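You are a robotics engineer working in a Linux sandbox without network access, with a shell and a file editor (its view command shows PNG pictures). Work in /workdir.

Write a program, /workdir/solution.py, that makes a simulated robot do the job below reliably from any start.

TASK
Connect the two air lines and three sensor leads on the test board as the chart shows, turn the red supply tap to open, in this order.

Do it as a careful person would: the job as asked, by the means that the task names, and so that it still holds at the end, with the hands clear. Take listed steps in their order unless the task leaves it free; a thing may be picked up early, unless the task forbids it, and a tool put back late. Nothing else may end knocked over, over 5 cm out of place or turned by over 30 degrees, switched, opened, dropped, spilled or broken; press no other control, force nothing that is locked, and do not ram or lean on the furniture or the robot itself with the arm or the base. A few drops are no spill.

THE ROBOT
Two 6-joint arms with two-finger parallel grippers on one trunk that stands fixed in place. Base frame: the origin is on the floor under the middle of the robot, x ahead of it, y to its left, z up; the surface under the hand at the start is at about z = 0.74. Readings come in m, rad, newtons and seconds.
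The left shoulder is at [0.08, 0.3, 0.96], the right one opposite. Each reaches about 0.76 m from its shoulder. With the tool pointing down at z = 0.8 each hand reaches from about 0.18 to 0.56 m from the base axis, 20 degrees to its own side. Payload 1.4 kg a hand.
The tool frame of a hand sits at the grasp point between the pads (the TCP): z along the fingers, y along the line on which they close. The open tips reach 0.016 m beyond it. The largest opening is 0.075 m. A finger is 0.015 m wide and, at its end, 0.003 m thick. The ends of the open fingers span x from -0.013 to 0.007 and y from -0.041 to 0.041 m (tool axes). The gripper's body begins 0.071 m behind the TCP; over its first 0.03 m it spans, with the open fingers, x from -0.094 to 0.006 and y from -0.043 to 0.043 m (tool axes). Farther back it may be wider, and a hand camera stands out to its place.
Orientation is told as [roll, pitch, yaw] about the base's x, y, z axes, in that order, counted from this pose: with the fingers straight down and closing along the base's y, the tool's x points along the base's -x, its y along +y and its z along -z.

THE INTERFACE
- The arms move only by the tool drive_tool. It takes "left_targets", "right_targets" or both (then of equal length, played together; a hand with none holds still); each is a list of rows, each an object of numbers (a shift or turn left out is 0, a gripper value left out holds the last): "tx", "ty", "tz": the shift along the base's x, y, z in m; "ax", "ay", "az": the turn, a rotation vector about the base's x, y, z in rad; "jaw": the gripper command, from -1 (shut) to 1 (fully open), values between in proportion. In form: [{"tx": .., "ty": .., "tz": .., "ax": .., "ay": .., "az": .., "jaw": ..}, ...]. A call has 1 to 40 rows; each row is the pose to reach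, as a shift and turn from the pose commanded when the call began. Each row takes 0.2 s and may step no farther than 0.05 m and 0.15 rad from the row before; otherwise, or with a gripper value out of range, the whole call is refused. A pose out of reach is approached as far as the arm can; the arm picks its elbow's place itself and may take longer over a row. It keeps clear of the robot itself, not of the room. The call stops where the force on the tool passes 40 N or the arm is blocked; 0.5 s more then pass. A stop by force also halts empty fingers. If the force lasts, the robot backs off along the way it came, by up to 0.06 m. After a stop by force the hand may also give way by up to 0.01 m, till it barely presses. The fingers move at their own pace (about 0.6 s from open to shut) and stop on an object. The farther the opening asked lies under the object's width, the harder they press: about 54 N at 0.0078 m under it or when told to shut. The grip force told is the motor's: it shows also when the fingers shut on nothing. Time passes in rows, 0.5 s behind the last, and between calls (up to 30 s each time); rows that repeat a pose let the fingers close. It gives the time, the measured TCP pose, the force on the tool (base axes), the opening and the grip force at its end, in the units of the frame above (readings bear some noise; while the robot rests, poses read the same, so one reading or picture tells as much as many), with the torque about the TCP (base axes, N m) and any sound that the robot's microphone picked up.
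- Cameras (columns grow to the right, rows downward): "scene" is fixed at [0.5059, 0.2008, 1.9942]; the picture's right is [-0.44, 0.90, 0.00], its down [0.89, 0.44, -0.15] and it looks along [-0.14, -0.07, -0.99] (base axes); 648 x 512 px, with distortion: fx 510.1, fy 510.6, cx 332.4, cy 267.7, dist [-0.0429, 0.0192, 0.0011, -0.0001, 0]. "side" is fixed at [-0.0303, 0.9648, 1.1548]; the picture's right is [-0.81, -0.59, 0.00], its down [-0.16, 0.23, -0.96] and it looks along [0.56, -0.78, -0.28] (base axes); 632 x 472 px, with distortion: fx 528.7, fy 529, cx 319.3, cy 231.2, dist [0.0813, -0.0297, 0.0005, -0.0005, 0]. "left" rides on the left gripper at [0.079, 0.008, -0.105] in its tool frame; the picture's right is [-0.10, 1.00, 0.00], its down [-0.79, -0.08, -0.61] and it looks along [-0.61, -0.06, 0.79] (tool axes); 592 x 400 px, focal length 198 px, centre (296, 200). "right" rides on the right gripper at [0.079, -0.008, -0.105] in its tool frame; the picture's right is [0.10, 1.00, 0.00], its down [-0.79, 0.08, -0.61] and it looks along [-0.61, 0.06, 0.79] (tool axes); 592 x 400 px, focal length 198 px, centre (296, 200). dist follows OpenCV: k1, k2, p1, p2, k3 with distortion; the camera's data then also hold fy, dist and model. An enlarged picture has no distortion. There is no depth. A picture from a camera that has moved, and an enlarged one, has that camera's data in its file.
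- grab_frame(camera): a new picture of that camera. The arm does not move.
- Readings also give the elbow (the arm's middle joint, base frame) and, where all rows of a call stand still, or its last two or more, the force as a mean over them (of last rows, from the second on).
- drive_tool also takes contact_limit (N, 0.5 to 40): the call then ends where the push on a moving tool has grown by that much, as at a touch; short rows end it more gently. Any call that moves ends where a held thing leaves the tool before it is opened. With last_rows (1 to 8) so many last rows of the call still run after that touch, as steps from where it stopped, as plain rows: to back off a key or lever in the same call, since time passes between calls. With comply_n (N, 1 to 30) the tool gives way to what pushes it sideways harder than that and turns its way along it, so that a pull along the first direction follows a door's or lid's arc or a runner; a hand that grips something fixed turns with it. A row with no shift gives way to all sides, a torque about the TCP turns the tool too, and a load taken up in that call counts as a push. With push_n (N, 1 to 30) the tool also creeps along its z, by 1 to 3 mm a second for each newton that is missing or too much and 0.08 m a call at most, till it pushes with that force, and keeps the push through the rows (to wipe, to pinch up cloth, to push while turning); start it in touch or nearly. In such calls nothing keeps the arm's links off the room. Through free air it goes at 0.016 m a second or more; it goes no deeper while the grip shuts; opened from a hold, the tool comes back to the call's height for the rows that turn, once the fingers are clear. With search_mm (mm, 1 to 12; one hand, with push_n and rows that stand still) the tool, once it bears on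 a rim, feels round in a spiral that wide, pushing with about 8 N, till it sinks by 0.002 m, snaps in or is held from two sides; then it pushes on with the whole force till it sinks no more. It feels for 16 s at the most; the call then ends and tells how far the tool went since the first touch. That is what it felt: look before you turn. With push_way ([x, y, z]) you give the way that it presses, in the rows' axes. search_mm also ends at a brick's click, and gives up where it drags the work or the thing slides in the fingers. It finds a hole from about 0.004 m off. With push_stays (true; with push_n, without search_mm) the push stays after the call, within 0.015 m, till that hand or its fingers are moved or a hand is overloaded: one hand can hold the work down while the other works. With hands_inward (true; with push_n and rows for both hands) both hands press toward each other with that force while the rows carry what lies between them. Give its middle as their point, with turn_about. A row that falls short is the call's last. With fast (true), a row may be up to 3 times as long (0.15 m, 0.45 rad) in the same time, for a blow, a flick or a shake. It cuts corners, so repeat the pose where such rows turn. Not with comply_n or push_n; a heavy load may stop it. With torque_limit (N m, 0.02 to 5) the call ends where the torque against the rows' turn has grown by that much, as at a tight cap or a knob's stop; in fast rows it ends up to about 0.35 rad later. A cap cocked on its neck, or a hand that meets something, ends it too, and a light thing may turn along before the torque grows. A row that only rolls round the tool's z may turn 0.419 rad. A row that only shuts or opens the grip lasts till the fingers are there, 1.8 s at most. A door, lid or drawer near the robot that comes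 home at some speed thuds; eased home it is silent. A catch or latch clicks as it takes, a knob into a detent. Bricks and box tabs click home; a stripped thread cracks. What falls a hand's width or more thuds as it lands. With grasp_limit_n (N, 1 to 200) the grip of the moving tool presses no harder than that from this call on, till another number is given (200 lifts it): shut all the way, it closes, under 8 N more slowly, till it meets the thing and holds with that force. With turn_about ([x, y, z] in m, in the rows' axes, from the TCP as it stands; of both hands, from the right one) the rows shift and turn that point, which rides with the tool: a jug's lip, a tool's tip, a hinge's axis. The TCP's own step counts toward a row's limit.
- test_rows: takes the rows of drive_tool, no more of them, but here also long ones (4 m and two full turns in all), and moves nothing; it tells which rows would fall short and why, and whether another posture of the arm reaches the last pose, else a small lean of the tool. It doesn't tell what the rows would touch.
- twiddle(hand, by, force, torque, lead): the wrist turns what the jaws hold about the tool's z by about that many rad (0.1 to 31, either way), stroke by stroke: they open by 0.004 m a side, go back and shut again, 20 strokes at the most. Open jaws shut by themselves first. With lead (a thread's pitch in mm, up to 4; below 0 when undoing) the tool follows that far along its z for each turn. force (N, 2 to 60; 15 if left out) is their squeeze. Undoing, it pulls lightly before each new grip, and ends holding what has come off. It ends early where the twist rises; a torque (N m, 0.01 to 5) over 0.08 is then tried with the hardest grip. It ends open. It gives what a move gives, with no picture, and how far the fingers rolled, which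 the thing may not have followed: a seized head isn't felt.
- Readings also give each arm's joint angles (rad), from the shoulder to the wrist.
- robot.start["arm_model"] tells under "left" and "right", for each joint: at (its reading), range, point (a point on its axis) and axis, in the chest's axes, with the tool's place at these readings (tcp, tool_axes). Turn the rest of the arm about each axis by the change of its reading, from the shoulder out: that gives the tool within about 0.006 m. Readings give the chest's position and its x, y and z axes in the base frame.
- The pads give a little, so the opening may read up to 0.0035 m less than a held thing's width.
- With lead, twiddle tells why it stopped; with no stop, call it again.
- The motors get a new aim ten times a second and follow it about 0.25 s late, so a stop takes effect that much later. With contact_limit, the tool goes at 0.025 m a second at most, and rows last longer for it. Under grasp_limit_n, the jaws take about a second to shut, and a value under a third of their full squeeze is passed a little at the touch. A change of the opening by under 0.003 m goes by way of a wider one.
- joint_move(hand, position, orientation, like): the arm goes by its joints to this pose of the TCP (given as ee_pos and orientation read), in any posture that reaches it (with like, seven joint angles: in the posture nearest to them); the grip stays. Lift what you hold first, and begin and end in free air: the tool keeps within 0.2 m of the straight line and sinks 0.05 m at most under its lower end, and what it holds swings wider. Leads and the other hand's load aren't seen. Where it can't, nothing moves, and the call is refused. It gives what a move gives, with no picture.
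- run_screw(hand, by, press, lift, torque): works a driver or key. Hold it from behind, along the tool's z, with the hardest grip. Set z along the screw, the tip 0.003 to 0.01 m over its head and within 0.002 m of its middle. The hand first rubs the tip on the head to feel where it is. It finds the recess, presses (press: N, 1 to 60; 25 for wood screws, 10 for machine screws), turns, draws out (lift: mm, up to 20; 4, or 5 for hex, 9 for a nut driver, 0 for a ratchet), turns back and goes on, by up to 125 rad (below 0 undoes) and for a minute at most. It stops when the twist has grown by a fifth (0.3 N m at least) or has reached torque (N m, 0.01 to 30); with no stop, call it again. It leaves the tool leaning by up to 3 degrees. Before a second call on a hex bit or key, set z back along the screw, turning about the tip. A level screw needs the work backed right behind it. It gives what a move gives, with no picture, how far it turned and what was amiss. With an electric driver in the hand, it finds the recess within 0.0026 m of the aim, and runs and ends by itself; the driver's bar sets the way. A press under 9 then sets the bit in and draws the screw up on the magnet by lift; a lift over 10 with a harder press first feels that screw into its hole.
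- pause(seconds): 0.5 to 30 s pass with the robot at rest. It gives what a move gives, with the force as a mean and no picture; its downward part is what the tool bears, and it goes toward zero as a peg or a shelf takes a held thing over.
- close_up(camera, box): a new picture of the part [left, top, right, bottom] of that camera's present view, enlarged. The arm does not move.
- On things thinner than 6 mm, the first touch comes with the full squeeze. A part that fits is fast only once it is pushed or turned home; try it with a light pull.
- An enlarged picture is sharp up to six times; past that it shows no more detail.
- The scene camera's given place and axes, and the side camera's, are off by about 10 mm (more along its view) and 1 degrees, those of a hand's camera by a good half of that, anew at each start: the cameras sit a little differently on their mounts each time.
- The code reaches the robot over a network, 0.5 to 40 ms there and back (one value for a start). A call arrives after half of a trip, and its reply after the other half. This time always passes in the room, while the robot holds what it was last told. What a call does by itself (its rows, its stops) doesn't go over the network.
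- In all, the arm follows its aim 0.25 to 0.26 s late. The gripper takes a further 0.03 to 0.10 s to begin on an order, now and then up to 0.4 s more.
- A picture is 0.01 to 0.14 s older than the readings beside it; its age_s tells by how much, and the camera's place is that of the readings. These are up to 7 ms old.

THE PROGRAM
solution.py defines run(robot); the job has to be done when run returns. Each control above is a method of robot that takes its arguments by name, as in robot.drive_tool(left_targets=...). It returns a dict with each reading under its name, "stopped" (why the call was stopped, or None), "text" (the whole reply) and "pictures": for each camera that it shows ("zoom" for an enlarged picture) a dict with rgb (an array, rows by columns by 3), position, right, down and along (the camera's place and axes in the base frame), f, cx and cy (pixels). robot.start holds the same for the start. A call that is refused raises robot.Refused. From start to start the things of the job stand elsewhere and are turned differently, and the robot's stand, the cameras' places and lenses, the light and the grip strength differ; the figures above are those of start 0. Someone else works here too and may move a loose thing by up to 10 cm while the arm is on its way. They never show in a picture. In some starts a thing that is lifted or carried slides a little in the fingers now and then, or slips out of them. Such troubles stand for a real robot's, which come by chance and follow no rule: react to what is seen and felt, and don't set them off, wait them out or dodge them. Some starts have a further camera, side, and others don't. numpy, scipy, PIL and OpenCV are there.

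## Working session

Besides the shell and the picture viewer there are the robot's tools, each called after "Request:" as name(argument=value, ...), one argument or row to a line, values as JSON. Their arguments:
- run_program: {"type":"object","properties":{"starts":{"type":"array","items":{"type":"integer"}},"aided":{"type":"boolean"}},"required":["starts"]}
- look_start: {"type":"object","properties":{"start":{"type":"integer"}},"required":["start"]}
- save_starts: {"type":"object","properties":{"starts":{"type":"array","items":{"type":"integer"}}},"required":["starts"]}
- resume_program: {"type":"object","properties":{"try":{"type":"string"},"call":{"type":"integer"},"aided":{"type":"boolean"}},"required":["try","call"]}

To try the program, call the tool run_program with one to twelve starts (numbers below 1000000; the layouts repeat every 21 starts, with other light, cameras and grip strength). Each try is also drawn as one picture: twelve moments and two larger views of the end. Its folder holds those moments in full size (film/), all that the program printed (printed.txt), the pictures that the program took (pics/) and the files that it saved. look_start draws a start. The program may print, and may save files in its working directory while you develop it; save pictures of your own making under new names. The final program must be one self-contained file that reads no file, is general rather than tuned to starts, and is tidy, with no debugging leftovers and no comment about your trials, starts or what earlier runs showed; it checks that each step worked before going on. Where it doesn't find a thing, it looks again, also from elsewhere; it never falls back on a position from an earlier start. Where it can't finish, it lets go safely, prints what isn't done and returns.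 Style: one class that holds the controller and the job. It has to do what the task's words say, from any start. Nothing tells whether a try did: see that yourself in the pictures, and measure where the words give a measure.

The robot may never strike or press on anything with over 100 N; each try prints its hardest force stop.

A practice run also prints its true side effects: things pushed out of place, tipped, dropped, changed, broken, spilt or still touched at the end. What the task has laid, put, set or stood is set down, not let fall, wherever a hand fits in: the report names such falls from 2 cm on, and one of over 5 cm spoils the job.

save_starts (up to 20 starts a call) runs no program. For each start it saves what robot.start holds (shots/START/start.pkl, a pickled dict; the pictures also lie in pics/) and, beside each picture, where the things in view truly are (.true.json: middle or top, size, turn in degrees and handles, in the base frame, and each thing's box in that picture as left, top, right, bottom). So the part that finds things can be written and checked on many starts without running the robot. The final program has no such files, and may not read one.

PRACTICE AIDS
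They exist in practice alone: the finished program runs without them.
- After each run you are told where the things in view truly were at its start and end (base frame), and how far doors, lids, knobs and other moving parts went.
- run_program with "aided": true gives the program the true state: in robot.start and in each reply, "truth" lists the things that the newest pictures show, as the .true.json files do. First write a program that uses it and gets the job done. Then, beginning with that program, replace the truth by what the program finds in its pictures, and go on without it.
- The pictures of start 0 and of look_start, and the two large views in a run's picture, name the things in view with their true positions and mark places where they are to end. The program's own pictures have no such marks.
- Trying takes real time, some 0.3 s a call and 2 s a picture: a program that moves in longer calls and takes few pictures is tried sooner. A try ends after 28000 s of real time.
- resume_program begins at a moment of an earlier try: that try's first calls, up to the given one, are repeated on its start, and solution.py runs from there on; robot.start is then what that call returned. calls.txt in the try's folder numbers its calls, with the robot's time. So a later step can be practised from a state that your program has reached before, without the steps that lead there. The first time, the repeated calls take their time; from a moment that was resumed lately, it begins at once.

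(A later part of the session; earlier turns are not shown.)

```bash
cd /workdir && sed -n 1,420p src/e_job.py
```

```text
    # ------------------------------------------------------------------------ loose plugs

    def loose_plugs(self, colour):
        """How many plugs of this lead are not home yet."""
        return sum(name not in self.seated for name in CHART[colour][1:])

    def is_seat(self, arm, view, colour, point, axis):
        """Whether something seen here is one of the plugs that are home."""
        seats = [self.seat(arm, name) for name in CHART[colour][1:] if name in self.seated]
        return any(off_sight(view, point, middle_of(seat)) < 14 * MM and axis @ seat.axis > 0.9 for seat in seats)

    def may_be_loose(self, arm, view, colour, point, axis):
        """Whether something seen here is neither a part of the board nor a plug that is home."""
        return (not self.is_seat(arm, view, colour, point, axis)
                and board_clearance(arm.board, np.linspace(view.eye, point, 80)) > -6 * MM)

    def beside_board(self, arm, ahead, out):
        """The place of a plug on the table, counted from the front corner at this arm's end of the board."""
        return np.array([arm.board[0][0] + ahead, arm.board[0][1] + BOARD_ENDS[arm.name] + arm.side * out, table_level(arm) + PLUG_RADIUS])

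    def sight_loose(self, arm, wide, colour, plugs):
        """Adds the loose plugs of this colour that show in a wide picture to the list, after a closer look."""
        floor = table_level(arm) + PLUG_RADIUS
        done = [middle_of(plug) for plug in plugs if plug.colour == colour]
        looks = 0
        for rear, axis in plug_spots(wide, colour, floor):
            spot = rear + 11 * MM * axis
            if looks == 3 or sum(plug.colour == colour for plug in plugs) >= self.loose_plugs(colour):
                break
            if any(off_sight(wide, spot, other) < 22 * MM for other in done) or not self.may_be_loose(arm, wide, colour, spot, axis):
                continue
            view = self.look(arm, spot, 4.5)
            done, looks = done + [spot], looks + 1
            for plug in find_plugs(view, colour, floor):
                known = any(other.colour == colour and off_sight(view, middle_of(plug), middle_of(other)) < 11 * MM for other in plugs)
                dbg('found', colour, plug.rear / MM, bearing(plug.axis) / DEG, plug.score, 'known' * known, 'not loose' * (not self.may_be_loose(arm, view, colour, middle_of(plug), plug.axis)), view=view, plug=plug, quiet=known)  #dbg
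                if plug.score > 0.62 and not known and self.may_be_loose(arm, view, colour, middle_of(plug), plug.axis):
                    plug.grip = plan_grip(arm, plug, self.seated)
                    plug.clutter = clutter(view, plug, PLUG_RADIUS, PICK_OPENING)
                    plugs.append(plug)
                    done.append(middle_of(plug))

    def survey(self, arm, colours):
        """Looks over the table for the loose plugs of these colours, the best one to take first.

        A lead keeps its bend. Its curl is +1 where it bends round to the left of a plug and -1 where to the right.
        """
        correct_arm(arm)
        plugs, self.views = [], []
        for ahead, out in ((-65, 90), (120, 110), (-110, -110), (30, 220), (150, -40), (-160, 130), (-120, -300)):
            self.views.append(self.look_down(arm, self.beside_board(arm, ahead * MM, out * MM)))
            dbg('wide', view=self.views[-1], quiet=True)  #dbg
            for colour in colours:
                self.sight_loose(arm, self.views[-1], colour, plugs)
            if len(plugs) >= sum(map(self.loose_plugs, colours)):
                break
        areas = np.array([[sum(covered(view, arm.board, colour, other) for view in self.views) for other in colours] for colour in colours])
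        under = dict(zip(colours, np.sum((areas - areas.T) / (areas + areas.T + 20), 1)))
        for plug in plugs:
            mates = [other for other in plugs if other.colour == plug.colour and other is not plug]
            plug.curl = np.copysign(1, np.cross(plug.axis, mates[0].rear - plug.rear)[2]) if mates else arm.side
            plug.cost = ((plug.grip.cost if plug.grip else 200) + 300 * arm.side * plug.rear[1] + 200 * plug.rear[0] + 40 * under[plug.colour]
                         + DBG.sign * 40 * (plug.curl != arm.side) + 25 * np.sum(plug.clutter > 0.1) ** 2 + 40 * (1 - plug.score) + 30 * self.tries_at(plug))
        dbg('plans', len(self.views), areas, [(p.colour, p.cost, p.clutter, p.grip and (p.grip.cost, np.array(p.grip.way) / DEG)) for p in plugs], 'truth', [tr(c) for c in colours])  #dbg
        return sorted(plugs, key=lambda plug: plug.cost)

    def tries_at(self, thing):
        """How often this plug or stretch of lead has been tried in vain where it lies."""
        return sum(colour == thing.colour and length(place - thing.rear) < 20 * MM for colour, place in self.failures)

    def sight_plug(self, arm, plug, zoom, within):
        """Sees a loose plug afresh from where the hand is now."""
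        view = self.look(arm, middle_of(plug), zoom)
        near = [other for other in find_plugs(view, plug.colour, table_level(arm) + PLUG_RADIUS, plug)
                if off_sight(view, other.rear, plug.rear) < within and other.axis @ plug.axis > 0.8
                and not self.is_seat(arm, view, plug.colour, middle_of(other), other.axis)]
        if not near:
            dbg('lost', tr(plug.colour), view=view, plug=plug)  #dbg
            raise Setback(f"the {plug.colour} plug is not where it was")
        plug = min(near, key=lambda other: off_sight(view, other.rear, plug.rear) - 10 * MM * other.score)
        plug.clutter = clutter(view, plug, PLUG_RADIUS, PICK_OPENING)
        dbg('sight', plug.rear / MM, bearing(plug.axis) / DEG, plug.axis[2] / DEG, plug.score, 'clutter', plug.clutter, view=view, plug=plug, quiet=zoom > 3)  #dbg
        return plug

    def hover(self, arm, plug):
        """Brings the open fingers over a plug and sees it from there."""
        position, axes = grip_pose(plug, *plug.grip.way)
        self.travel(arm, position + 45 * MM * Z, axes, PICK_OPENING)
        seen = self.sight_plug(arm, plug, 2.5, 35 * MM)
        seen.grip = plan_grip(arm, seen, self.seated)
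        return seen

    def pick(self, arm, plug):
        """Closes in on a plug by sight and grips its barrel; a finger keeps close to it where something lies beside it."""
        way = plug.grip.way
        left, right = np.where(plug.clutter > 0.1, 2 * MM, PICK_OPENING / 2 - PLUG_RADIUS)

        def pose(height):
            position, axes = grip_pose(plug, *way)
            return position + (left - right) / 2 * unit(np.cross(Z, plug.axis)) + height * Z, axes

        for _ in range(3):
            self.move(arm, pose(18 * MM), opening=2 * PLUG_RADIUS + left + right)
            plug = self.sight_plug(arm, plug, 4.0, 15 * MM)
            if abs((self.pose(arm)[0] - pose(0)[0]) @ np.cross(Z, plug.axis)) < min(left, right):
                break
        for _ in range(3):
            self.move(arm, pose(5 * MM), pose(0), pace=8 * MM, free=False)
            view = self.look(arm, middle_of(plug), 4.0)
            plug = refine_plug(view, plug.colour, plug.rear, plug.axis, table_level(arm) + PLUG_RADIUS, 1.5 * MM)
            if plug.score < 0.5:
                plug = self.sight_plug(arm, plug, 4.0, 15 * MM)
            miss = (self.pose(arm)[0] - pose(0)[0]) @ turn(bearing(plug.axis) * Z)
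            dbg('grip miss', miss / MM, plug.axis[2] / DEG, plug.score, plug.rear[2] / MM, np.array(self.now[arm.name + '_wrist_force']), view=view, plug=plug)  #dbg
            if np.all(np.abs(miss) < np.array([3.5, 4.5, 2.5]) * MM) or miss[2] > 10 * MM:
                break
        if length(miss * (1, 0.6, 1)) > 7 * MM:
            raise Setback(f"the fingers do not get round the {plug.colour} plug")
        self.grip_barrel(arm, plug)

    # ------------------------------------------------------------------------ loose leads

    def follow(self, arm, colour, start, angle, levels):
        """Stretches of a lead that lie free, each with its distance from the start, found by following the lead."""
        parts, first = [], 0
        for _ in range(4):
            view = self.look_down(arm, start + 60 * MM * heading(angle))
            path = trace_lead(view, colour, start, angle, levels[first:])
            dbg('trace', colour, first, len(path), path[-1] / MM, view=view, marks=path[::2])  #dbg
            for k in range(2, len(path) - 2):
                axis = heading(bearing(path[k + 2] - path[k - 2]))
                part = SimpleNamespace(colour=colour, rear=path[k] - 11 * MM * axis, axis=axis, along=(first + k) * LEAD_STEP)
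                centre_lead(view, part)
                part.clutter = clutter(view, part, LEAD_RADIUS + 1.5 * MM, PINCH_OPENING).max()
                if path[k, 0] > FRONT_LIMIT and part.score > 0.5:
                    parts.append(part)
            if len(path) < 6 or path[-1, 0] < FRONT_LIMIT or first + len(path) >= len(levels):
                break
            onward = path[-1] + np.outer(np.arange(1, 7), path[-1] - path[-2])
            if in_sight(view, project(view, onward)).all():
                break
            start, angle, first = path[-3], bearing(path[-1] - path[-4]), first + len(path) - 3
        return parts

    def choose_stretch(self, arm, plug):
        """The stretch of a lead nearest its plug that can be gripped."""
        colour = plug.colour
        parts = self.follow(arm, colour, plug.rear - BOOT_LENGTH * plug.axis, bearing(-plug.axis), np.full(32, table_level(arm) + LEAD_RADIUS))
        for part in parts:
            part.rear, part.axis, part.rest = part.rear + 22 * MM * part.axis, -part.axis, part.along + BOOT_LENGTH
        best = None
        for part in sorted(parts, key=lambda part: part.rest):
            part.cost = 0.5 * abs(part.rest - 25 * MM) / MM + 300 * part.clutter + 40 * (1 - part.score) + 25 * self.tries_at(part)
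            if best is None or part.cost < best.cost:
                part.grip = plan_grip(arm, part, self.seated, PINCH_OPENING)
                if part.grip and (best is None or part.cost + part.grip.cost < best.cost):
                    part.cost, best = part.cost + part.grip.cost, part
        if best is None:
            raise Setback(f"the {colour} lead lies free nowhere near its plug")
        return best

    def tug(self, arm, plug):
        """Draws a plug that the fingers cannot get at into the open by its lead."""
        colour, part = plug.colour, self.choose_stretch(arm, plug)
        dbg('===== TUG', colour, middle_of(part) / MM, bearing(part.axis) / DEG, 'rest', part.rest / MM, 'clutter', part.clutter, np.array(part.grip.way) / DEG, tr(colour))  #dbg
        self.failures.append((colour, part.rear))
        for height in (45 * MM, 14 * MM):
            position, axes = grip_pose(part, *part.grip.way)
            self.travel(arm, position + height * Z, axes, PINCH_OPENING)
            view = self.look(arm, middle_of(part), 2.5)
            centre_lead(view, part)
            dbg('stretch', middle_of(part) / MM, bearing(part.axis) / DEG, part.score, view=view, marks=[part.rear, middle_of(part)])  #dbg
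            if part.score < 0.45:
                raise Setback(f"the {colour} lead is not where it was")
        position, axes = grip_pose(part, *part.grip.way)
        self.move(arm, (position + 5 * MM * Z, axes), (position - 4 * MM * Z, axes), pace=8 * MM, free=False)
        dbg('pinch', (self.pose(arm)[0] - position) / MM, np.array(self.now[arm.name + '_wrist_force']), view=self.look(arm, middle_of(part), 2.5))  #dbg
        self.take_hold(arm, plug, (1.5 * MM, 10.5 * MM))
        self.lay_down(arm, self.drag)
        dbg('tugged', tr(colour))  #dbg

    # ------------------------------------------------------------------------- held plugs

    def take_hold(self, arm, plug, widths):
        """Shuts the fingers on a plug or its lead, which must leave them between these widths apart."""
        self.set_fingers(arm, 0.0)
        position, axes = self.pose(arm)
        arm.held = SimpleNamespace(colour=plug.colour, rear=axes.T @ (plug.rear - position), axis=axes.T @ plug.axis,
                                   widths=widths, taken=position)
        dbg('hold', self.width(arm) / MM, quiet=widths[0] > 0.01)  #dbg
        self.check_grip(arm)

    def grip_barrel(self, arm, plug):
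        """Shuts the fingers on a plug, which centres it between them."""
        self.take_hold(arm, plug, (10.5 * MM, 16.5 * MM))
        arm.held.rear, arm.held.axis = arm.held.rear * (1, 0, 1), unit(arm.held.axis * (1, 0, 1))

    def check_grip(self, arm):
        if not arm.held.widths[0] < self.width(arm) < arm.held.widths[1]:
            dbg('width', self.width(arm) / MM, view=self.look(arm, self.pose(arm)[0], 2.0))  #dbg
            raise Setback(f"the fingers do not hold the {arm.held.colour} lead")

    def held_plug(self, arm):
        position, axes = self.pose(arm)
        return SimpleNamespace(colour=arm.held.colour, rear=position + axes @ arm.held.rear, axis=axes @ arm.held.axis)

    def measure_held(self, arm):
        """Measures how the plug lies in the fingers."""
        position, axes = self.pose(arm)
        plug = self.held_plug(arm)
        view = self.look(arm, plug.rear + 15 * MM * plug.axis, 6.0)
        fit = fit_held(view, plug.colour, plug.rear, plug.axis)
        dbg('held', axes.T @ (fit.rear - position) / MM, np.arctan2(*(axes.T @ fit.axis * [-1, 1, 1])[[2, 0]]) / DEG, 'was', arm.held.rear / MM, np.arctan2(arm.held.axis[2], -arm.held.axis[0]) / DEG, fit.score, fit.share, self.width(arm) / MM, view=view, plug=fit)  #dbg
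        if fit.share < 0.3:
            raise Setback(f"the {plug.colour} plug sits badly in the fingers")
        arm.held.rear, arm.held.axis = axes.T @ (fit.rear - position), axes.T @ fit.axis

    def socket_pose(self, arm, name, tip, roll):
        """The tool's pose at which the held plug points into a socket, its tip at this place in the board's axes."""
        rear = self.socket(arm, name) + arm.board[1] @ (tip - plug_shape(arm.held.colour).tip * X)
        return holding_pose(arm.held, rear, arm.board[1] @ turn(roll * X))

    def socket_roll(self, arm, name):
        """The least roll about the plug at which the arm can work at this socket."""
        rolls = np.arange(-30, 31, 5) * DEG
        spares = [min(spare_reach(arm, *self.socket_pose(arm, name, depth * X, roll)) for depth in (-30 * MM, 15 * MM)) for roll in rolls]
        dbg('spares', np.array(spares)) if spares[6] < 0.35 else 0  #dbg
        return rolls[np.argmax(np.minimum(spares, 0.35) - 0.2 * np.abs(rolls))]

    def tip_offset(self, arm, name):
        """Where the held plug's tip is from a socket, in the board's axes."""
        plug = self.held_plug(arm)
        return (plug.rear + plug_shape(plug.colour).tip * plug.axis - self.socket(arm, name)) @ arm.board[1]

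    def drag(self, arm, goal, goal_axes):
        """Takes the held plug round the board's end and along its front to a pose.

        It goes backward close to the table, whose friction keeps the lead's other plug from rolling away.
        """
        position, axes = self.pose(arm)
        corner = self.beside_board(arm, -15 * MM, 60 * MM)
        plug = arm.held.rear + np.outer((0, 25 * MM, 50 * MM), arm.held.axis)
        points = np.vstack([hand_points(arm, 15 * MM), plug])
        low = [position + 7 * MM * Z]
        if position[0] > corner[0]:
            low.append(np.array([position[0], arm.side * max(arm.side * position[1], arm.side * corner[1]), low[0][2]]))
        if position[0] > goal[0] + 15 * MM:
            low.append(np.r_[goal[0] + 5 * MM, low[-1][1:]])
        above = np.vstack([plug @ axes.T + height * Z for height in np.arange(0, 50, 12) * MM])
        while board_clearance(arm.board, low[-1] + above, self.seated) < 3 * MM and low[-1][0] > 0.22:
            low.append(low[-1] - 10 * MM * X)
        share = min(50 * MM / length((goal - low[-1])[:2]), 0.5)
        for lane, rise in product(goal[2] + np.array([0, 8, 16, 24, 36, 50, 65, 80]) * MM, (share, 0)):
            poses = [(np.r_[low[-1][:2] + rise * (goal - low[-1])[:2], lane], axes), (np.r_[goal[:2], lane], goal_axes)]
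            path = [forward(arm, joints) for joints in plan_path(arm, posture(arm, low[-1], axes)[0], poses, 10 * MM)]
            clear = [board_clearance(arm.board, place + points @ turned.T, self.seated) for place, turned, _ in path]
            if np.all(clear >= np.minimum(clear[0] - 2 * MM + 2 * MM * np.arange(len(clear)), 8 * MM)):
                break
        dbg('lane', (lane - goal[2]) / MM, len(low), rise)  #dbg
        self.carry(arm, *[(place, axes) for place in low], *poses, (goal, goal_axes), pace=LEAD_PACE)

    def carry(self, arm, *poses, pace):
        arrived = self.move(arm, *poses, pace=pace)
        dbg('carried', tr(arm.held.colour))  #dbg
        self.check_grip(arm)
        if not arrived:
            raise Setback(f"the {arm.held.colour} lead is caught on something")

    def crowding(self, colour, spot):
        """The share of the table round a spot that the other leads covered in the last wide pictures."""
        patch = spot + np.array(list(product(np.arange(-30, 31, 5), np.arange(-30, 31, 5), [0]))) * MM
        return max([sample(other_leads(view, colour), project(view, patch)).mean() for view in self.views], default=0)

    def landing(self, arm, goal):
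        """An open spot from which the held lead is laid out toward this place, on the side that it curls to."""
        colour, corner = arm.held.colour, np.r_[goal[:2], table_level(arm) + PLUG_RADIUS]
        spots = [corner + np.array([ahead, self.curls[colour] * aside, 0]) * MM for ahead, aside in product(range(-20, 101, 20), range(160, 361, 20))]

        def cost(spot):
            line = np.linspace(spot, goal - 40 * MM * X, 30)
            barred = (abs(spot[1]) > SIDE_LIMIT, length((spot - arm.points[0])[:2]) > HOIST_REACH, board_clearance(arm.board, line) < 10 * MM)
            return (sum(barred) + abs(length(spot - goal) - 0.32) + 0.6 * abs(spot[0] - goal[0] - 20 * MM)
                    + 0.3 * self.crowding(colour, line[7] - 30 * MM * X) + 3 * max(50 * MM - board_clearance(arm.board, line[:8], self.seated), 0))

        return min(spots, key=cost)

    def hoist(self, arm, goal, goal_axes):
        """Lifts the held plug till its lead hangs free of everything, then lays the lead out on the way to a pose."""
        position, axes = self.pose(arm)
        spot, level = self.landing(arm, goal), table_level(arm)
        dbg('hoist', spot / MM, self.crowding(arm.held.colour, spot))  #dbg
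        self.carry(arm, (np.r_[position[:2], CLEAR_Z], axes), *[aloft(arm, position, z) for z in (1.0, 1.15, HOIST_Z)], pace=2 * LEAD_PACE)
        dbg('aloft', [tr(c) for c in CHART if CHART[c][0] == arm.name])  #dbg
        self.carry(arm, aloft(arm, spot, HOIST_Z), aloft(arm, spot, level + LEAD_LENGTH + 90 * MM), pace=2 * LEAD_PACE)
        way = (goal - spot) * (1, 1, 0)
        laying = [aloft(arm, spot + share * way, level + LEAD_LENGTH + 80 * MM - share * length(way)) for share in (0.2, 0.6, 1)]
        self.carry(arm, *laying, (np.r_[goal[:2], CLEAR_Z], goal_axes), (goal, goal_axes), pace=1.6 * LEAD_PACE)

    def line_up(self, arm, name, roll, aside):
        """Brings the plug's tip to the socket's mouth; only there does the camera judge its height well."""
        for tries in range(14):
            position, axes = self.pose(arm)
            error = aside - self.tip_offset(arm, name)
            short, afresh = error[0] > (1.5 + 0.15 * tries) * MM, tries % 5 == 0
            if tries and (error[0] < -3 * MM or (not short and length(error[1:]) < (0.8 + 0.07 * tries) * MM)):
                return
            if afresh:
                trim = np.zeros(3)
            trim += 0.3 * np.clip(error, -2 * MM, 2 * MM) * (tries % 5 > 1)
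            goal, goal_axes = self.socket_pose(arm, name, aside + trim - 6 * MM * X * afresh, roll)
            if not afresh and length(turn_vector(goal_axes @ axes.T)) < 2 * DEG:
                off = np.abs(error) > 0.6 * MM
                off[0] = off[2] = short or off[2]
                goal, goal_axes = position + arm.board[1] @ ((error + trim) * off), axes
            self.move(arm, (goal, goal_axes), pace=8 * MM, free=tries == 0)
            self.check_grip(arm)
            if afresh:
                self.measure_held(arm)
            self.see_socket(arm, name)
            dbg('tip', self.tip_offset(arm, name) / MM, (self.held_plug(arm).axis @ arm.board[1])[1:] / DEG)  #dbg

    def press(self, arm, newtons, rows):
        """Pushes the held plug along the sockets' axis, or pulls it, with a force that has no sideways part."""
        joints = self.joints(arm)
        _, axes, jacobian = forward(arm, joints)
        way = arm.board[1][:, 0] * np.sign(newtons)
        torques = jacobian.T @ np.r_[way, np.cross(axes @ (arm.held.rear + 40 * MM * arm.held.axis), way)] * abs(newtons)
        lead = np.clip(np.linalg.solve(jacobian, np.r_[way, 0, 0, 0]), -1, 1) * arm.slack
        aim = joints + lead + torques / STIFFNESS
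        self.drive(arm, list(np.linspace(arm.aim, aim, rows + 1)[1:]) + [aim])

    def push_home(self, arm, name):
        """Pushes a plug that has entered its socket till it latches; tells whether it did."""
        shape = plug_shape(arm.held.colour)
        self.sounds = ""
        for newtons in (12, 20, 27):
            self.press(arm, newtons, 3)
            self.check_grip(arm)
            if "snap" in self.sounds:
                dbg('snap', newtons, tr(arm.held.colour))  #dbg
                self.press(arm, 0, 3)
                return True
            self.see_socket(arm, name)
            depth = self.tip_offset(arm, name)[0]
            dbg('pressed', newtons, self.tip_offset(arm, name) / MM, np.array(self.now[arm.name + '_wrist_force']), tr(arm.held.colour))  #dbg
            if depth < 3 * MM:
                break
        self.press(arm, 0, 3)
        if "snap" in self.sounds:
            return True
        if depth < shape.tip - shape.home - 3 * MM:
            return False
        before = self.pose(arm)[0]
        self.press(arm, -5, 3)
        gave = (before - self.pose(arm)[0]) @ arm.board[1][:, 0]
        self.press(arm, 0, 2)
        dbg('gave', gave / MM)  #dbg
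        return gave < 3.5 * MM

    def withdraw(self, arm, name):
        """Draws the held plug straight back until its tip is clear of the board."""
        position, axes = self.pose(arm)
        back = max(self.tip_offset(arm, name)[0], 0) + 8 * MM
        self.move(arm, (position - back * arm.board[1][:, 0], axes), pace=6 * MM, free=False)

    def unplug(self, arm, name):
        """Takes a plug out of its socket again and keeps it in the hand."""
        grip = plan_grip(arm, self.seat(arm, name), self.seated - {name})
        dbg('===== UNPLUG', name, grip and np.array(grip.way) / DEG, tr(LEAD_OF[name]))  #dbg
        if not grip:
            raise Setback(f"the plug in {name} cannot be gripped")
        for height in (45 * MM, 18 * MM):
            position, axes = grip_pose(self.seat(arm, name), *grip.way)
            self.travel(arm, position + height * Z, axes, PICK_OPENING)
            self.see_socket(arm, name, 20 * MM)
        self.move(arm, grip_pose(self.seat(arm, name), *grip.way), pace=8 * MM)
        self.see_socket(arm, name)
        self.grip_barrel(arm, self.seat(arm, name))
        position, axes = self.pose(arm)
        for pull in (42 * MM, 55 * MM):
            self.move(arm, (position - pull * arm.board[1][:, 0], axes), pace=6 * MM, free=False)
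            dbg('pulled', pull / MM, (position - self.pose(arm)[0]) / MM, self.sounds[-8:], self.width(arm) / MM, tr(LEAD_OF[name]))  #dbg
            if length(position - self.pose(arm)[0]) > 20 * MM:
                self.check_grip(arm)
                return self.seated.discard(name)
        self.press(arm, 0, 3)
        raise Setback(f"the plug in {name} does not come out with a light pull")

    def insert(self, arm, name, bring):
        """Brings the held plug to its socket in this way and latches it there."""
        roll = self.socket_roll(arm, name)
        bring(arm, *self.socket_pose(arm, name, np.array([-28, 0, 10]) * MM, roll))
        self.see_socket(arm, name, 20 * MM)
        for aside, above in ((0, 0), (0, 0.9), (0, -0.9), (0.8, 2), (-0.8, -2), (1.5, 0), (-1.5, 0)):
            self.line_up(arm, name, roll, np.array([0, aside, above]) * MM)
            if self.push_home(arm, name):
                return
            self.withdraw(arm, name)
        raise Setback(f"the {arm.held.colour} plug did not latch in {name}")

    def release(self, arm):
        """Opens the fingers and lifts them off."""
        self.set_fingers(arm, max(28 * MM, self.width(arm)))
        arm.held = None
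        position, axes = self.pose(arm)
        self.move(arm, (position + np.array([-8, 0, 28]) * MM, axes), pace=12 * MM)

    def resting_pose(self, arm):
        """The tool's pose that puts the held plug on open table, turned toward the board, as far as its lead allows."""
        plug, places = self.held_plug(arm), []
        seats = [self.seat(arm, name) for name in CHART[plug.colour][1:] if name in self.seated]
        for ahead, out in product((-70, -100, -130), range(-330, 151, 30)):
            spot = SimpleNamespace(colour=plug.colour, rear=self.beside_board(arm, ahead * MM, out * MM), axis=X)
            cost = 0.25 * abs(out - 60) + 0.2 * abs(ahead + 80) + 400 * self.crowding(plug.colour, spot.rear) + 100 * length(spot.rear - plug.rear) + 40 * self.tries_at(spot)
            places += [(cost + (0.5 * abs(angle) + 0.2 * abs(wrap(angle - bearing(plug.axis)))) / DEG, angle, spot.rear)
                       for angle in np.arange(-165, 181, 15) * DEG]
        points = np.vstack([hand_points(arm, PICK_OPENING), arm.held.rear + np.outer((0, 25 * MM, 55 * MM), arm.held.axis)])
        for _, angle, rear in sorted(places, key=lambda place: place[0]):
            position, axes = holding_pose(arm.held, rear, turn(angle * Z))
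```

```bash
cd /workdir && sed -n 420,600p src/e_job.py && cat src/c_kin.py
```

```text
            position, axes = holding_pose(arm.held, rear, turn(angle * Z))
            needs = [length(position - 40 * MM * heading(angle) - seat.rear + 40 * MM * seat.axis) + 85 * MM for seat in seats]
            if (position[0] > FRONT_LIMIT + 20 * MM and max(needs, default=0) < LEAD_LENGTH and spare_reach(arm, position, axes) > 0.02
                    and clearance(arm, position + points @ axes.T, self.seated) > 10 * MM):
                dbg('rest', rear / MM, angle / DEG)  #dbg
                return position, axes
        raise Setback(f"there is no room for the {plug.colour} plug")

    def lay_down(self, arm, bring):
        """Sets the held plug down where it can be gripped well."""
        position, axes = self.resting_pose(arm)
        bring(arm, position + 25 * MM * Z, axes)
        self.move(arm, (position - 2 * MM * Z, axes), pace=6 * MM, free=False)
        self.press(arm, 0, 2)

    def let_go(self, arm):
        """Leaves the hand empty and off the work, setting down what it still holds."""
        if arm.held and self.width(arm) > arm.held.widths[0] and length(self.pose(arm)[0] - arm.held.taken) > 10 * MM:
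            try:
                self.lay_down(arm, self.drag)
            except Setback:
                position, axes = self.pose(arm)
                self.move(arm, (np.r_[position[:2], arm.held.taken[2]], axes), free=False, contact_limit=8)
        self.release(arm)

    # ---------------------------------------------------------------------------- the job

    def is_home(self, arm, name):
        """Whether the camera sees a socket's plug in it."""
        view = self.see_socket(arm, name)
        seat = self.seat(arm, name)
        fit = fit_plug(view, seat.colour, seat.rear, seat.axis, (6 * MM, 6 * MM, 6 * MM, 6 * DEG, 6 * DEG))
        off = (fit.rear - seat.rear) @ arm.board[1]
        dbg('home', name, off / MM, fit.score, fit.share, view=view, plug=fit)  #dbg
        return fit.share > 0.45 and off[0] > -8 * MM and length(off[1:]) < 6 * MM

    def next_colours(self, arm):
        """The leads to go on with: one that is begun, unless it has failed far more often than the others."""
        fails = {colour: sum(failure[0] == colour for failure in self.failures) // 5
                 for colour in CHART if CHART[colour][0] == arm.name and self.loose_plugs(colour)}
        colours = [colour for colour in fails if fails[colour] == min(fails.values())]
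        return [colour for colour in colours if self.loose_plugs(colour) == 1][:1] or colours

    def connect_next(self, arm):
        """Puts one more plug into its socket, or else brings one into the open."""
        colours = self.next_colours(arm)
        plugs = self.survey(arm, colours)
        plug = plugs[0] if plugs else SimpleNamespace(colour=colours[0], rear=np.zeros(3), grip=None)
        tries = self.tries_at(plug)
        self.failures.append((plug.colour, plug.rear))
        home = [name for name in CHART[plug.colour][1:] if name in self.seated]
        seen = self.hover(arm, plug) if plug.grip and tries % 3 < 2 else None
        if seen and seen.grip:
            if not home:
                self.curls[plug.colour] = plug.curl
            self.connect(arm, seen, self.drag if home else self.hoist)
            self.failures.pop()
        elif home:
            self.unplug(arm, home[0])
            self.curls[plug.colour] *= -1
            self.insert(arm, home[0], self.hoist)
            self.seated.add(home[0])
        elif plugs:
            self.tug(arm, plug)
        else:
            raise Setback(f"no {plug.colour} plug is to be seen")
        self.release(arm)

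    def connect(self, arm, plug, bring):
        """Picks a plug up and latches it in its socket, or lays it down where a better grip is to be had."""
        names = [name for name in CHART[plug.colour][1:] if name not in self.seated]
        if self.curls[plug.colour] != arm.side:
            names.sort(key=lambda name: -arm.side * SOCKETS[name])
        dbg('=====', plug.colour, names[0], plug.rear / MM, bearing(plug.axis) / DEG, plug.clutter, 'inward' * int(self.curls[plug.colour] != arm.side), bring.__name__, 'regrip' * (not plug.grip.direct))  #dbg
        self.pick(arm, plug)
        entered = [name for name in names if length(self.tip_offset(arm, name) - 5 * MM * X) < 12 * MM]
        if entered:
            self.see_socket(arm, entered[0])
            if not self.push_home(arm, entered[0]):
                self.withdraw(arm, entered[0])
                self.insert(arm, entered[0], self.drag)
        elif plug.grip.direct:
            self.insert(arm, names[0], bring)
        else:
            return self.lay_down(arm, bring)
        self.seated.add((entered + names)[0])

    def inspect(self, arm, names):
        """Looks at these sockets and strikes off those whose plug is not home."""
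        for name in names:
            self.travel(arm, self.socket(arm, name) + np.array([-45, 0, 60]) * MM, attitude(15 * DEG), 60 * MM)
            if not self.is_home(arm, name):
                self.seated.discard(name)

    def connect_leads(self, arm):
        """Takes one step toward having the leads on this arm's side connected; tells whether they are seen to be."""
        names = {name for name, colour in LEAD_OF.items() if CHART[colour][0] == arm.name}
        if arm.white is None:
            self.calibrate(arm)
        if arm.board is None:
            self.find_board(arm)
            self.study_board(arm)
        if not names <= self.seated:
            self.connect_next(arm)
            return False
        self.inspect(arm, sorted(names, key=SOCKETS.get))
        return names <= self.seated

    def sight_tap(self, arm, middle, angle):
        view = self.look(arm, middle, 3.0)
        fit = fit_tap(view, middle, angle)
        dbg('tap', fit.middle / MM, fit.angle / DEG, fit.share, [(t['centre'], t['now']) for t in DBG.truth or [] if 'tap' in t['name']], view=view, edges=fit.edges, good=fit.good)  #dbg
        if fit.share < 0.4:
            raise Setback("the tap is not to be seen")
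        return fit.middle, fit.angle

    def read_tap(self, arm, turned):
        """Where the tap's bar is and how far it has turned, looked for near this turn first."""
        self.travel(arm, arm.board[0] + np.array([15, 0, 100]) * MM, attitude(10 * DEG), FULL_OPENING)
        view = self.look(arm, arm.board[0] + arm.board[1] @ TAP_MIDDLE * 0.5, 1.8)
        self.see_board(arm, view, arm.board, np.zeros(3), 20 * MM)
        square = bearing(arm.board[1][:, 0])
        middle, angle = self.sight_tap(arm, arm.board[0] + arm.board[1] @ TAP_MIDDLE, square + turned)
        dbg('tap on board', (middle - arm.board[0]) @ arm.board[1] / MM, (angle - square) / DEG)  #dbg
        return middle, angle - square

    def open_tap(self, arm):
        """Turns the tap a quarter turn anticlockwise; tells whether it is seen to be open."""
        turned = 0.0
        for _ in range(3):
            middle, turned = self.read_tap(arm, turned)
            if turned > 85 * DEG:
                return True
            angle = bearing(arm.board[1][:, 0]) + turned
            position, axes = tap_pose(middle, angle)
            self.travel(arm, position + 25 * MM * Z, axes, 40 * MM)
            middle, angle = self.sight_tap(arm, middle, angle)
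            self.move(arm, tap_pose(middle, angle), pace=10 * MM)
            self.set_fingers(arm, 0.0)
            dbg('tap width', self.width(arm) / MM, self.pose(arm)[0] / MM)  #dbg
            position, axes = self.pose(arm)
            swings = [turn(share * (94 * DEG - turned) * Z) for share in np.linspace(0.1, 1, 10)]
            self.move(arm, *[(middle + swing @ (position - middle), swing @ axes) for swing in swings], pace=30 * MM, free=False)
            dbg('turned', turn_vector(self.pose(arm)[1] @ axes.T) / DEG, np.array(self.now[arm.name + '_torque']), np.array(self.now[arm.name + '_wrist_force']))  #dbg
            turned += turn_vector(self.pose(arm)[1] @ axes.T)[2]
            self.release(arm)
        return False

    def park(self, arm):
        self.travel(arm, np.array([0.33, arm.side * 0.45, 0.92]), attitude(0), FULL_OPENING)
        return True

    def persist(self, arm, step, tries):
        """Repeats a step till it tells of success, leaving the hand empty after each setback."""
        for _ in range(tries):
            try:
                if step(arm):
                    return True
            except (Setback, self.robot.Refused) as setback:
                dbg('SETBACK', setback)  #dbg
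                print(f"Setback: {setback}.")
                with suppress(self.robot.Refused):
                    self.let_go(arm)
        return False

    def work(self):
        """Air lines, sensor leads, then the tap, which stays shut unless every plug is home."""
        left, right = self.arms["left"], self.arms["right"]
        for arm, plugs in ((left, 4), (right, 6)):
            self.persist(arm, self.connect_leads, plugs + SPARE_TRIES)
            self.persist(arm, self.park, 2)
            dbg('SEATED', sorted(self.seated))  #dbg
        opened = self.seated == set(SOCKETS) and self.persist(left, self.connect_leads, 4) and self.persist(left, self.open_tap, 3)
        self.persist(left, self.park, 2)
        dbg('TAP', opened)  #dbg
        for name in sorted(set(SOCKETS) - self.seated):
            print(f"Not done: the {LEAD_OF[name]} plug is not in socket {name}.")
        print("Done: all leads are connected and the tap is open." if opened else "Not done: the supply tap is not open.")


# -------------------------------------------------------------------------------------- arms

def make_arm(start, name):
    """An arm's chain in the base frame, as its motors have it and as it truly is, with what is learnt while it works."""
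    model = start["arm_model"][name]
    chest, chest_axes = np.array(start["chest position"]), np.array(start["chest axes"]).T
    limits = np.array(model["range"])[JOINTS].T + [[JOINT_MARGIN], [-JOINT_MARGIN]]
    limits[0, 2] = STRAIGHT_ELBOW
    motors = SimpleNamespace(
        at=np.array(model["at"])[JOINTS], limits=limits, spindles=unit(np.array(model["axis"])[JOINTS]) @ chest_axes.T,
        points=chest + np.array(model["point"])[JOINTS] @ chest_axes.T, tcp=chest + chest_axes @ model["tcp"],
        tool=chest_axes @ Rotation.from_matrix(np.array(model["tool_axes"]).T).as_matrix())
    return SimpleNamespace(**vars(motors), motors=motors, name=name, side=1 if name == "left" else -1,
                           aim=None, aim_doubt=np.full(6, LOST_AIM ** 2), slack=SLACK.copy(),
                           camera=None, white=None, sightings=[], board=None, held=None)


def correct_arm(arm):
    """Finds the joints' true zeros, the tool's true attitude and the board's pose from all sightings of the board."""
    def adopt(errors):
        arm.at, arm.tool = arm.motors.at - errors[:6], arm.motors.tool @ turn(errors[6:9])
        arm.tcp = arm.motors.tcp + (arm.motors.tool - arm.tool) @ FINGER_TIP
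        arm.board = first + errors[9:12], turn((yaw + errors[12]) * Z)

    def misfit(scaled):
        adopt(scaled * DOUBTS)
        (origin, axes), rows = arm.board, [scaled]
        for joints, near, point, seen_axes in arm.sightings:
            position, hand, _ = forward(arm, joints)
            error = np.r_[(position + hand @ point - origin - axes @ near) / (1.5 * MM), turn_vector(hand @ seen_axes @ axes.T) / (0.4 * DEG)]
            rows.append(error / (1 + error @ error / 12) ** 0.25)
        return np.concatenate(rows)

    first, yaw = np.r_[arm.board[0][:2], TABLE_Z + SOCKET_HEIGHT], bearing(arm.board[1][:, 0])
    fit = least_squares(misfit, np.zeros(len(DOUBTS)), max_nfev=25)
    adopt(fit.x * DOUBTS)
    dbg('corrected', len(arm.sightings), fit.x[:9] * DOUBTS[:9] / DEG, arm.board[0] / MM, bearing(arm.board[1][:, 0]) / DEG, np.sqrt(np.mean(fit.fun[13:].reshape(-1, 6) ** 2, 0)), quiet=len(arm.sightings) > 7)  #dbg


def forward(arm, joints):
    """Position and axes of the tool at these joint angles, and the Jacobian."""
    rotation, shift = np.eye(3), np.zeros(3)
    spindles, points = np.empty((2, 6, 3))
    for k, angle in enumerate(joints - arm.at):
        spindles[k], points[k] = rotation @ arm.spindles[k], rotation @ arm.points[k] + shift
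        rotation = rotation @ turn(arm.spindles[k] * angle)
        shift = points[k] - rotation @ arm.points[k]
    position = rotation @ arm.tcp + shift
    return position, rotation @ arm.tool, np.vstack([np.cross(spindles, position - points).T, spindles.T])


def solve(arm, position, axes, joints, limits=None):
    """Joint angles near the given ones for a pose of the tool, and by how much they miss it.

    Where the pose is out of reach, the attitude gives way sooner than the position.
    """
    low, high = arm.limits if limits is None else limits
    weights = np.array([1, 1, 1, 0.1, 0.1, 0.1])
    joints = np.clip(joints, low, high)
    for _ in range(40):
        reached, reached_axes, jacobian = forward(arm, joints)
        error = weights * np.r_[position - reached, turn_vector(axes @ reached_axes.T)]
        pull = jacobian.T @ (weights * error)
        free = ~(((joints <= low) & (pull < 0)) | ((joints >= high) & (pull > 0)))
        jacobian = weights[:, None] * jacobian * free
        step = np.linalg.solve(jacobian.T @ jacobian + (1e-6 + error @ error) * np.eye(6), jacobian.T @ error)
        joints = np.clip(joints + step, low, high)
        if np.abs(step).max() < 1e-4:
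            break
    return joints, length(error)


def posture(arm, position, axes):
    """Joint angles for a pose of the tool with the elbow up, and by how much they miss it."""
    swivel = -arm.side * bearing(position - arm.points[0])
    roll = np.clip(swivel + arm.side * wrap(bearing(axes[:, 1]) - np.pi / 2), -2, 2)
    return solve(arm, position, axes, np.array([swivel, 0.7, 1.7, 0.5, 1.57, roll]))


def spare_reach(arm, position, axes):
    """The least angle that any joint has left at this pose; negative where it is out of reach."""
    joints, miss = posture(arm, position, axes)
    return -miss if miss > 0.5 * MM else min(np.min(joints - arm.limits[0]), np.min(arm.limits[1] - joints))


def plan_path(arm, joints, poses, pace):
    """Joint angles, a row apart, that take the tool straight from pose to pose and ease it into the last."""
    path = [joints]
    for leg, pose in enumerate(poses, 1):
        start, end = path[-1], posture(arm, *pose)[0]
        here, goal = forward(arm, start)[0], forward(arm, end)[0]
        count = int(max(length(goal - here), np.abs(end - start).max() / 3.5) / pace) + 1
        shares = np.arange(1, count + 1) / count
        if leg == len(poses) and length(goal - here) > 4 * MM:
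            shares = np.r_[shares[:-1], 1 - 0.4 / count, 1 - 0.12 / count, 1]
        for share in shares:
            between = start + share * (end - start)
            path.append(solve(arm, here + share * (goal - here), forward(arm, between)[1], between)[0])


def learn_aim(arm, goal, reached, run_up):
    """Corrects the aim that the motors are taken to have, and each joint's slack, after a free move."""
    noise = np.sum((np.linalg.pinv(forward(arm, goal)[2])[:, :3] * 1.1 * MM) ** 2, 1) + 0.002 ** 2
    shortfall = goal - reached
    arm.aim_doubt += 0.0012 ** 2
    if np.any(shortfall ** 2 > 16 * (noise + arm.aim_doubt)):
        arm.aim_doubt[:] = LOST_AIM ** 2
    driven = np.abs(run_up) > 0.006
    gain = driven * arm.aim_doubt / (arm.aim_doubt + noise)
    change = gain * shortfall
    arm.aim = arm.aim - change / max(np.abs(change).max() / (2 * LOST_AIM), 1)
    arm.aim_doubt *= 1 - gain
    weight = driven * 0.0012 ** 2 / (0.0012 ** 2 + noise) * (1 - gain)
    arm.slack = np.clip(arm.slack + np.minimum(weight, 0.1) * np.sign(run_up) * shortfall, 0.4 * SLACK, 2 * SLACK)


def grip_pose(plug, pitch, roll, flip):
    """The tool's pose for gripping a plug's barrel from its rear or, flipped, from its nose."""
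    axis = -plug.axis if flip else plug.axis
    yaw = bearing(axis)
    axes = attitude(pitch + np.arcsin(axis[2]), yaw, roll)
    corner = middle_of(plug) - 7 * MM * axis - 5.3 * MM * (turn(roll * heading(yaw)) @ Z)
    return corner - axes @ FINGER_TIP, axes


def hand_points(arm, opening):
    """Points spread over the fingers, the gripper's body and the camera, in the tool frame."""
    body = np.array([[x, y, z] for x in (-94, -44, 6) for y in (-50, 0, 50) for z in (-71, -100)]) * MM
    camera = arm.camera.eye + np.array([[x, y, z] for x in (-12, 12) for y in (-12, 12) for z in (0, -24)]) * MM @ arm.camera.axes
    fingers = np.vstack([(2 * hull[:, None] + hull[None]).reshape(-1, 3) / 3 for hull in finger_hulls(opening)])
    return np.vstack([fingers, body, camera])


def box_clearance(boxes, points):
    """The least distance of these points from these boxes; negative inside them."""
    outside = np.maximum(boxes[:, 0] - points[:, None], points[:, None] - boxes[:, 1])
    return np.min(np.linalg.norm(np.maximum(outside, 0), axis=-1) + np.minimum(outside.max(-1), 0))


def board_clearance(board, points, filled=()):
    """The least distance of these points from the board and the plugs in these sockets."""
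    boxes = np.array(list(BOARD_BOXES) + [box + SOCKETS[name] * Y for name in filled for box in SEAT_BOXES])
    return box_clearance(boxes, (points - board[0]) @ board[1])


def clearance(arm, points, filled):
    """The least distance of these points, as they are or a little lifted, from the board and the robot's stand."""
    return min(board_clearance(arm.board, np.vstack([points, points + 25 * MM * Z]), filled), box_clearance(STAND_BOX[None], points))


def table_level(arm):
    return arm.board[0][2] - SOCKET_HEIGHT


def plan_grip(arm, thing, filled, opening=PICK_OPENING):
    """The best way to grip a plug or a stretch of lead, or None. Only some grips let a plug go home directly."""
    best = None
    hand = hand_points(arm, opening)
    for flip, pitch, roll in product((False, True), np.array([28, 24, 32, 36, 40, 14, 0, -14]) * DEG, np.array([0, 8, -8, 16, -16]) * DEG):
        direct = not flip and pitch > 20 * DEG
        if opening == PICK_OPENING:
            cost = abs(pitch - 28 * DEG) / DEG + 0.6 * abs(roll) / DEG + 40 * (not direct) + 40 * flip
        else:
            cost = 0.4 * abs(pitch - 10 * DEG) / DEG + 2 * abs(roll) / DEG + 5 * flip
        if best and cost > best.cost:
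            continue
        position, axes = grip_pose(thing, pitch, roll, flip)
        points = position + hand @ axes.T
        clear = min(clearance(arm, points, filled), points[-8:, 2].min() - table_level(arm) - 5 * MM)
        if clear < 0:
            continue
        spare = min(spare_reach(arm, position + lift * Z, axes) for lift in (0, 30 * MM))
        cost += max(8 * MM - clear, 0) / MM * 4 + max(0.15 - spare, 0) * 60
        if spare > 0.01 and (best is None or cost < best.cost):
            best = SimpleNamespace(cost=cost, way=(pitch, roll, flip), direct=direct)
    return best


def holding_pose(held, rear, plug_axes):
    """The tool's pose that puts the held plug's rear here, with its nose along the first of these axes."""
    side = unit(Y - held.axis * held.axis[1])
    axes = plug_axes @ np.array([held.axis, side, np.cross(held.axis, side)])
    return rear - axes @ held.rear, axes


def aloft(arm, place, z):
    """The tool's pose at this height over a place, or as near as the arm reaches, tipped up the more the higher it is."""
    outward = (place - arm.points[0]) * (1, 1, 0)
    position = arm.points[0] + outward * min(HOIST_REACH / length(outward), 1)
    return np.r_[position[:2], z], attitude(np.interp(z, (0.85, HOIST_Z), (28, 100)) * DEG, 0.5 * bearing(outward))


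def tap_pose(middle, angle):
    """The tool's pose for gripping across the tap's bar, leaning along it to gain reach."""
    axes = attitude(22 * DEG, angle - 90 * DEG)
    return middle - 7 * MM * (Z + heading(angle - 90 * DEG)) - axes @ FINGER_TIP, axes
```

```bash
cd /workdir && cat tmp/dbg.py tmp/run_dev.py build.sh tmp/sub.py tmp/sum.sh tmp/lg.sh; cat src/f_run.py; ls runs | tail -12
```

```text
import pickle, os, time
np.set_printoptions(precision=2, suppress=True, linewidth=220)
DBG = SimpleNamespace(n=0, calls=0, clock=0, log=[])
def dbg(*a, view=None, edges=None, good=None, plug=None, marks=None, quiet=False, extra=None):
    def f(x):
        if isinstance(x, (float, np.floating)): return f'{x:.3g}' if abs(x) < 100 else f'{x:.0f}'
        if isinstance(x, np.ndarray): return '[' + ' '.join(f'{v:.0f}' if np.abs(x).max() > 99 else f'{v:.1f}' if np.abs(x).max() > 1.5 else f'{v:.2f}' for v in x.ravel()) + ']'
        if isinstance(x, (list, tuple)): return '(' + ' '.join(f(v) for v in x) + ')'
        return str(x)
    tag = ''
    if view is not None:
        DBG.n += 1; tag = f'<{DBG.n}>'
        im = np.clip(view.rgb, 0, 255).astype('u1'); im[(view.hidden > 0) & (cv2.erode(view.hidden, np.ones((3, 3), 'u1')) == 0)] = (255, 0, 255)
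        if plug is not None:
            edges = plug_edges(view, plug.colour, plug.rear, plug.axis, seen_from_behind(view, plug.rear, plug.axis)); good = getattr(plug, 'good', None)
            if good is not None and len(good) != len(edges[0]): good = None
            marks = [plug.rear + plug_shape(plug.colour).tip * plug.axis]
        if edges is not None:
            for k, p in enumerate(project(view, edges[0])):
                if np.abs(p).max() < 3000: cv2.circle(im, tuple(np.round(p * 8).astype(int)), 7, (0, 255, 0) if good is None or good[k] else (255, 0, 0), -1, cv2.LINE_AA, 3)
        for m in (marks if marks is not None else []):
            cv2.drawMarker(im, tuple(np.clip(np.round(project(view, m)), -999, 999).astype(int)), (0, 255, 255), cv2.MARKER_CROSS, 9)
        cv2.imwrite(f'd{DBG.n:03d}_{a[0].split()[0]}.jpg', im[..., ::-1], [cv2.IMWRITE_JPEG_QUALITY, 90])
        pickle.dump(dict(tag=a, extra=extra, view={k: (np.round(v).astype('u1') if k == 'rgb' else v) for k, v in vars(view).items() if k != 'masks'}, plug=plug, truth=getattr(DBG, 'truth', None), now={k: v for k, v in DBG.now.items() if k != 'pictures'}), open(f'd{DBG.n:03d}.pkl', 'wb')) if DBG.keep else None
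    print('~' * bool(quiet) + f'c{DBG.calls} t{DBG.clock:.0f}{tag}', *[f(x) for x in a], flush=True, file=DBG.file)
DBG.keep = True; DBG.file = open('log.txt', 'w'); DBG.raw = open('raw.pkl', 'wb')
class Proxy:
    def __init__(s, r): s.r = r; s.start = r.start; s.Refused = r.Refused; DBG.now = r.start
    def __getattr__(s, n):
        def call(**k):
            r = getattr(s.r, n)(**k); DBG.calls += 1
            if 'left_ee_pos' in r: DBG.now = r; DBG.clock = r['clock']
            DBG.truth = r.get('truth')
            for t in DBG.truth or []: DBG.last.setdefault(t['name'], 0)
            pickle.dump((DBG.calls, n, k, {a: b for a, b in r.items() if a != 'pictures'}), DBG.raw); DBG.raw.flush()
            if n == 'drive_tool':
                odd = [l for l in r['text'].split('\n') if l.strip() and not l.startswith(('left', 'right', 'clock', 'chest', 'truth', 'stops so far', 'heard'))]
                if odd: dbg('TEXT', [l.replace('; the commanded pose is now the measured one', '') for l in odd])
            for key in r:
                if 'sound' in key or 'hear' in key: dbg('SOUND', key, r[key], quiet=r[key] == 'snap')
            return r
        return call
def tr(word):
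    return [(*[round(c * 1000) for c in t['centre']], round(t.get('yaw', 0) + 90)) for t in (DBG.truth or []) if word in t['name'] and 'plug' in t['name']]
DBG.verbose = False; DBG.truth = None; DBG.last = {}
DBG.sign = -1
SPARE_TRIES = 7
def run(robot):
    import traceback, io, contextlib
    try:
        with contextlib.redirect_stdout(io.StringIO()): BoardJob(Proxy(robot)).work()
    except Exception: dbg('CRASH', traceback.format_exc()); print('CRASH')
#!/bin/bash
# build.sh final | build.sh dev [extra.py]
cd /workdir
if [ "$1" = final ]; then cat src/[a-z]_*.py | grep -v '#dbg$' > solution.py
else cat src/[a-z]_*.py tmp/dbg.py ${2:-tmp/run_dev.py} > solution.py; fi
python3 -m py_compile solution.py && wc -l solution.py
def sub(p,*pairs):
    p='/workdir/src/'+p; s=open(p).read()
    for a,b in pairs:
        assert s.count(a)==1,(p,a,s.count(a))
        s=s.replace(a,b)
    open(p,'w').write(s)
def between(p,a,b,new):
    p='/workdir/src/'+p; s=open(p).read()
    assert s.count(a)==1,(p,a,s.count(a))
    i=s.index(a); j=s.index(b,i+1) if b else len(s)
    open(p,'w').write(s[:i]+new+s[j:])
#!/bin/bash
for d in "$@"; do echo -n "== ${d##*/}: "; grep -v '^~' $d/log.txt | grep '=====\|SETBACK\|SEATED\|CRASH\|TAP\|gave\|left the tool\|passed its limit\|pulled' | sed 's/^c\([0-9]*\) t[0-9]*/\1/; s/ ===== / /; s/SEATED.*/|/; s/\[0.00 0.00\] //; s/ 74[0-9]\]/]/; s/ *$//; s/TEXT (stopped in row [0-9]* //; s/ hoist$/ H/; s/ drag$//; s/\(blue\|red\|yellow\|green\|grey\) \([A-Z]\)/\2/; s/\] \(-\?[0-9]*\)\.[0-9]*/] \1/' | cut -c1-110 | tr '\n' ';' ; echo -n " presses:"; grep -v '^~' $d/log.txt | awk '/=====/{printf "%s ", n; n=0} / pressed 12/{n++} END{print n}'; done
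#!/bin/bash
# lg.sh run c0 c1 [exclude]
awk -v a=$2 -v b=$3 '{c=$1; sub(/^~?c/,"",c)} c+0>=a && c+0<=b' runs/$1/log.txt | grep -v "${4:-board\|short\|corrected\|wide}" | cut -c1-${W:-170}


def run(robot):
    BoardJob(robot).work()
026_start5
026_start6
027_start4
028_start10
028_start11
028_start12
028_start13
028_start4
028_start6
028_start8
028_start9
029_start6
```

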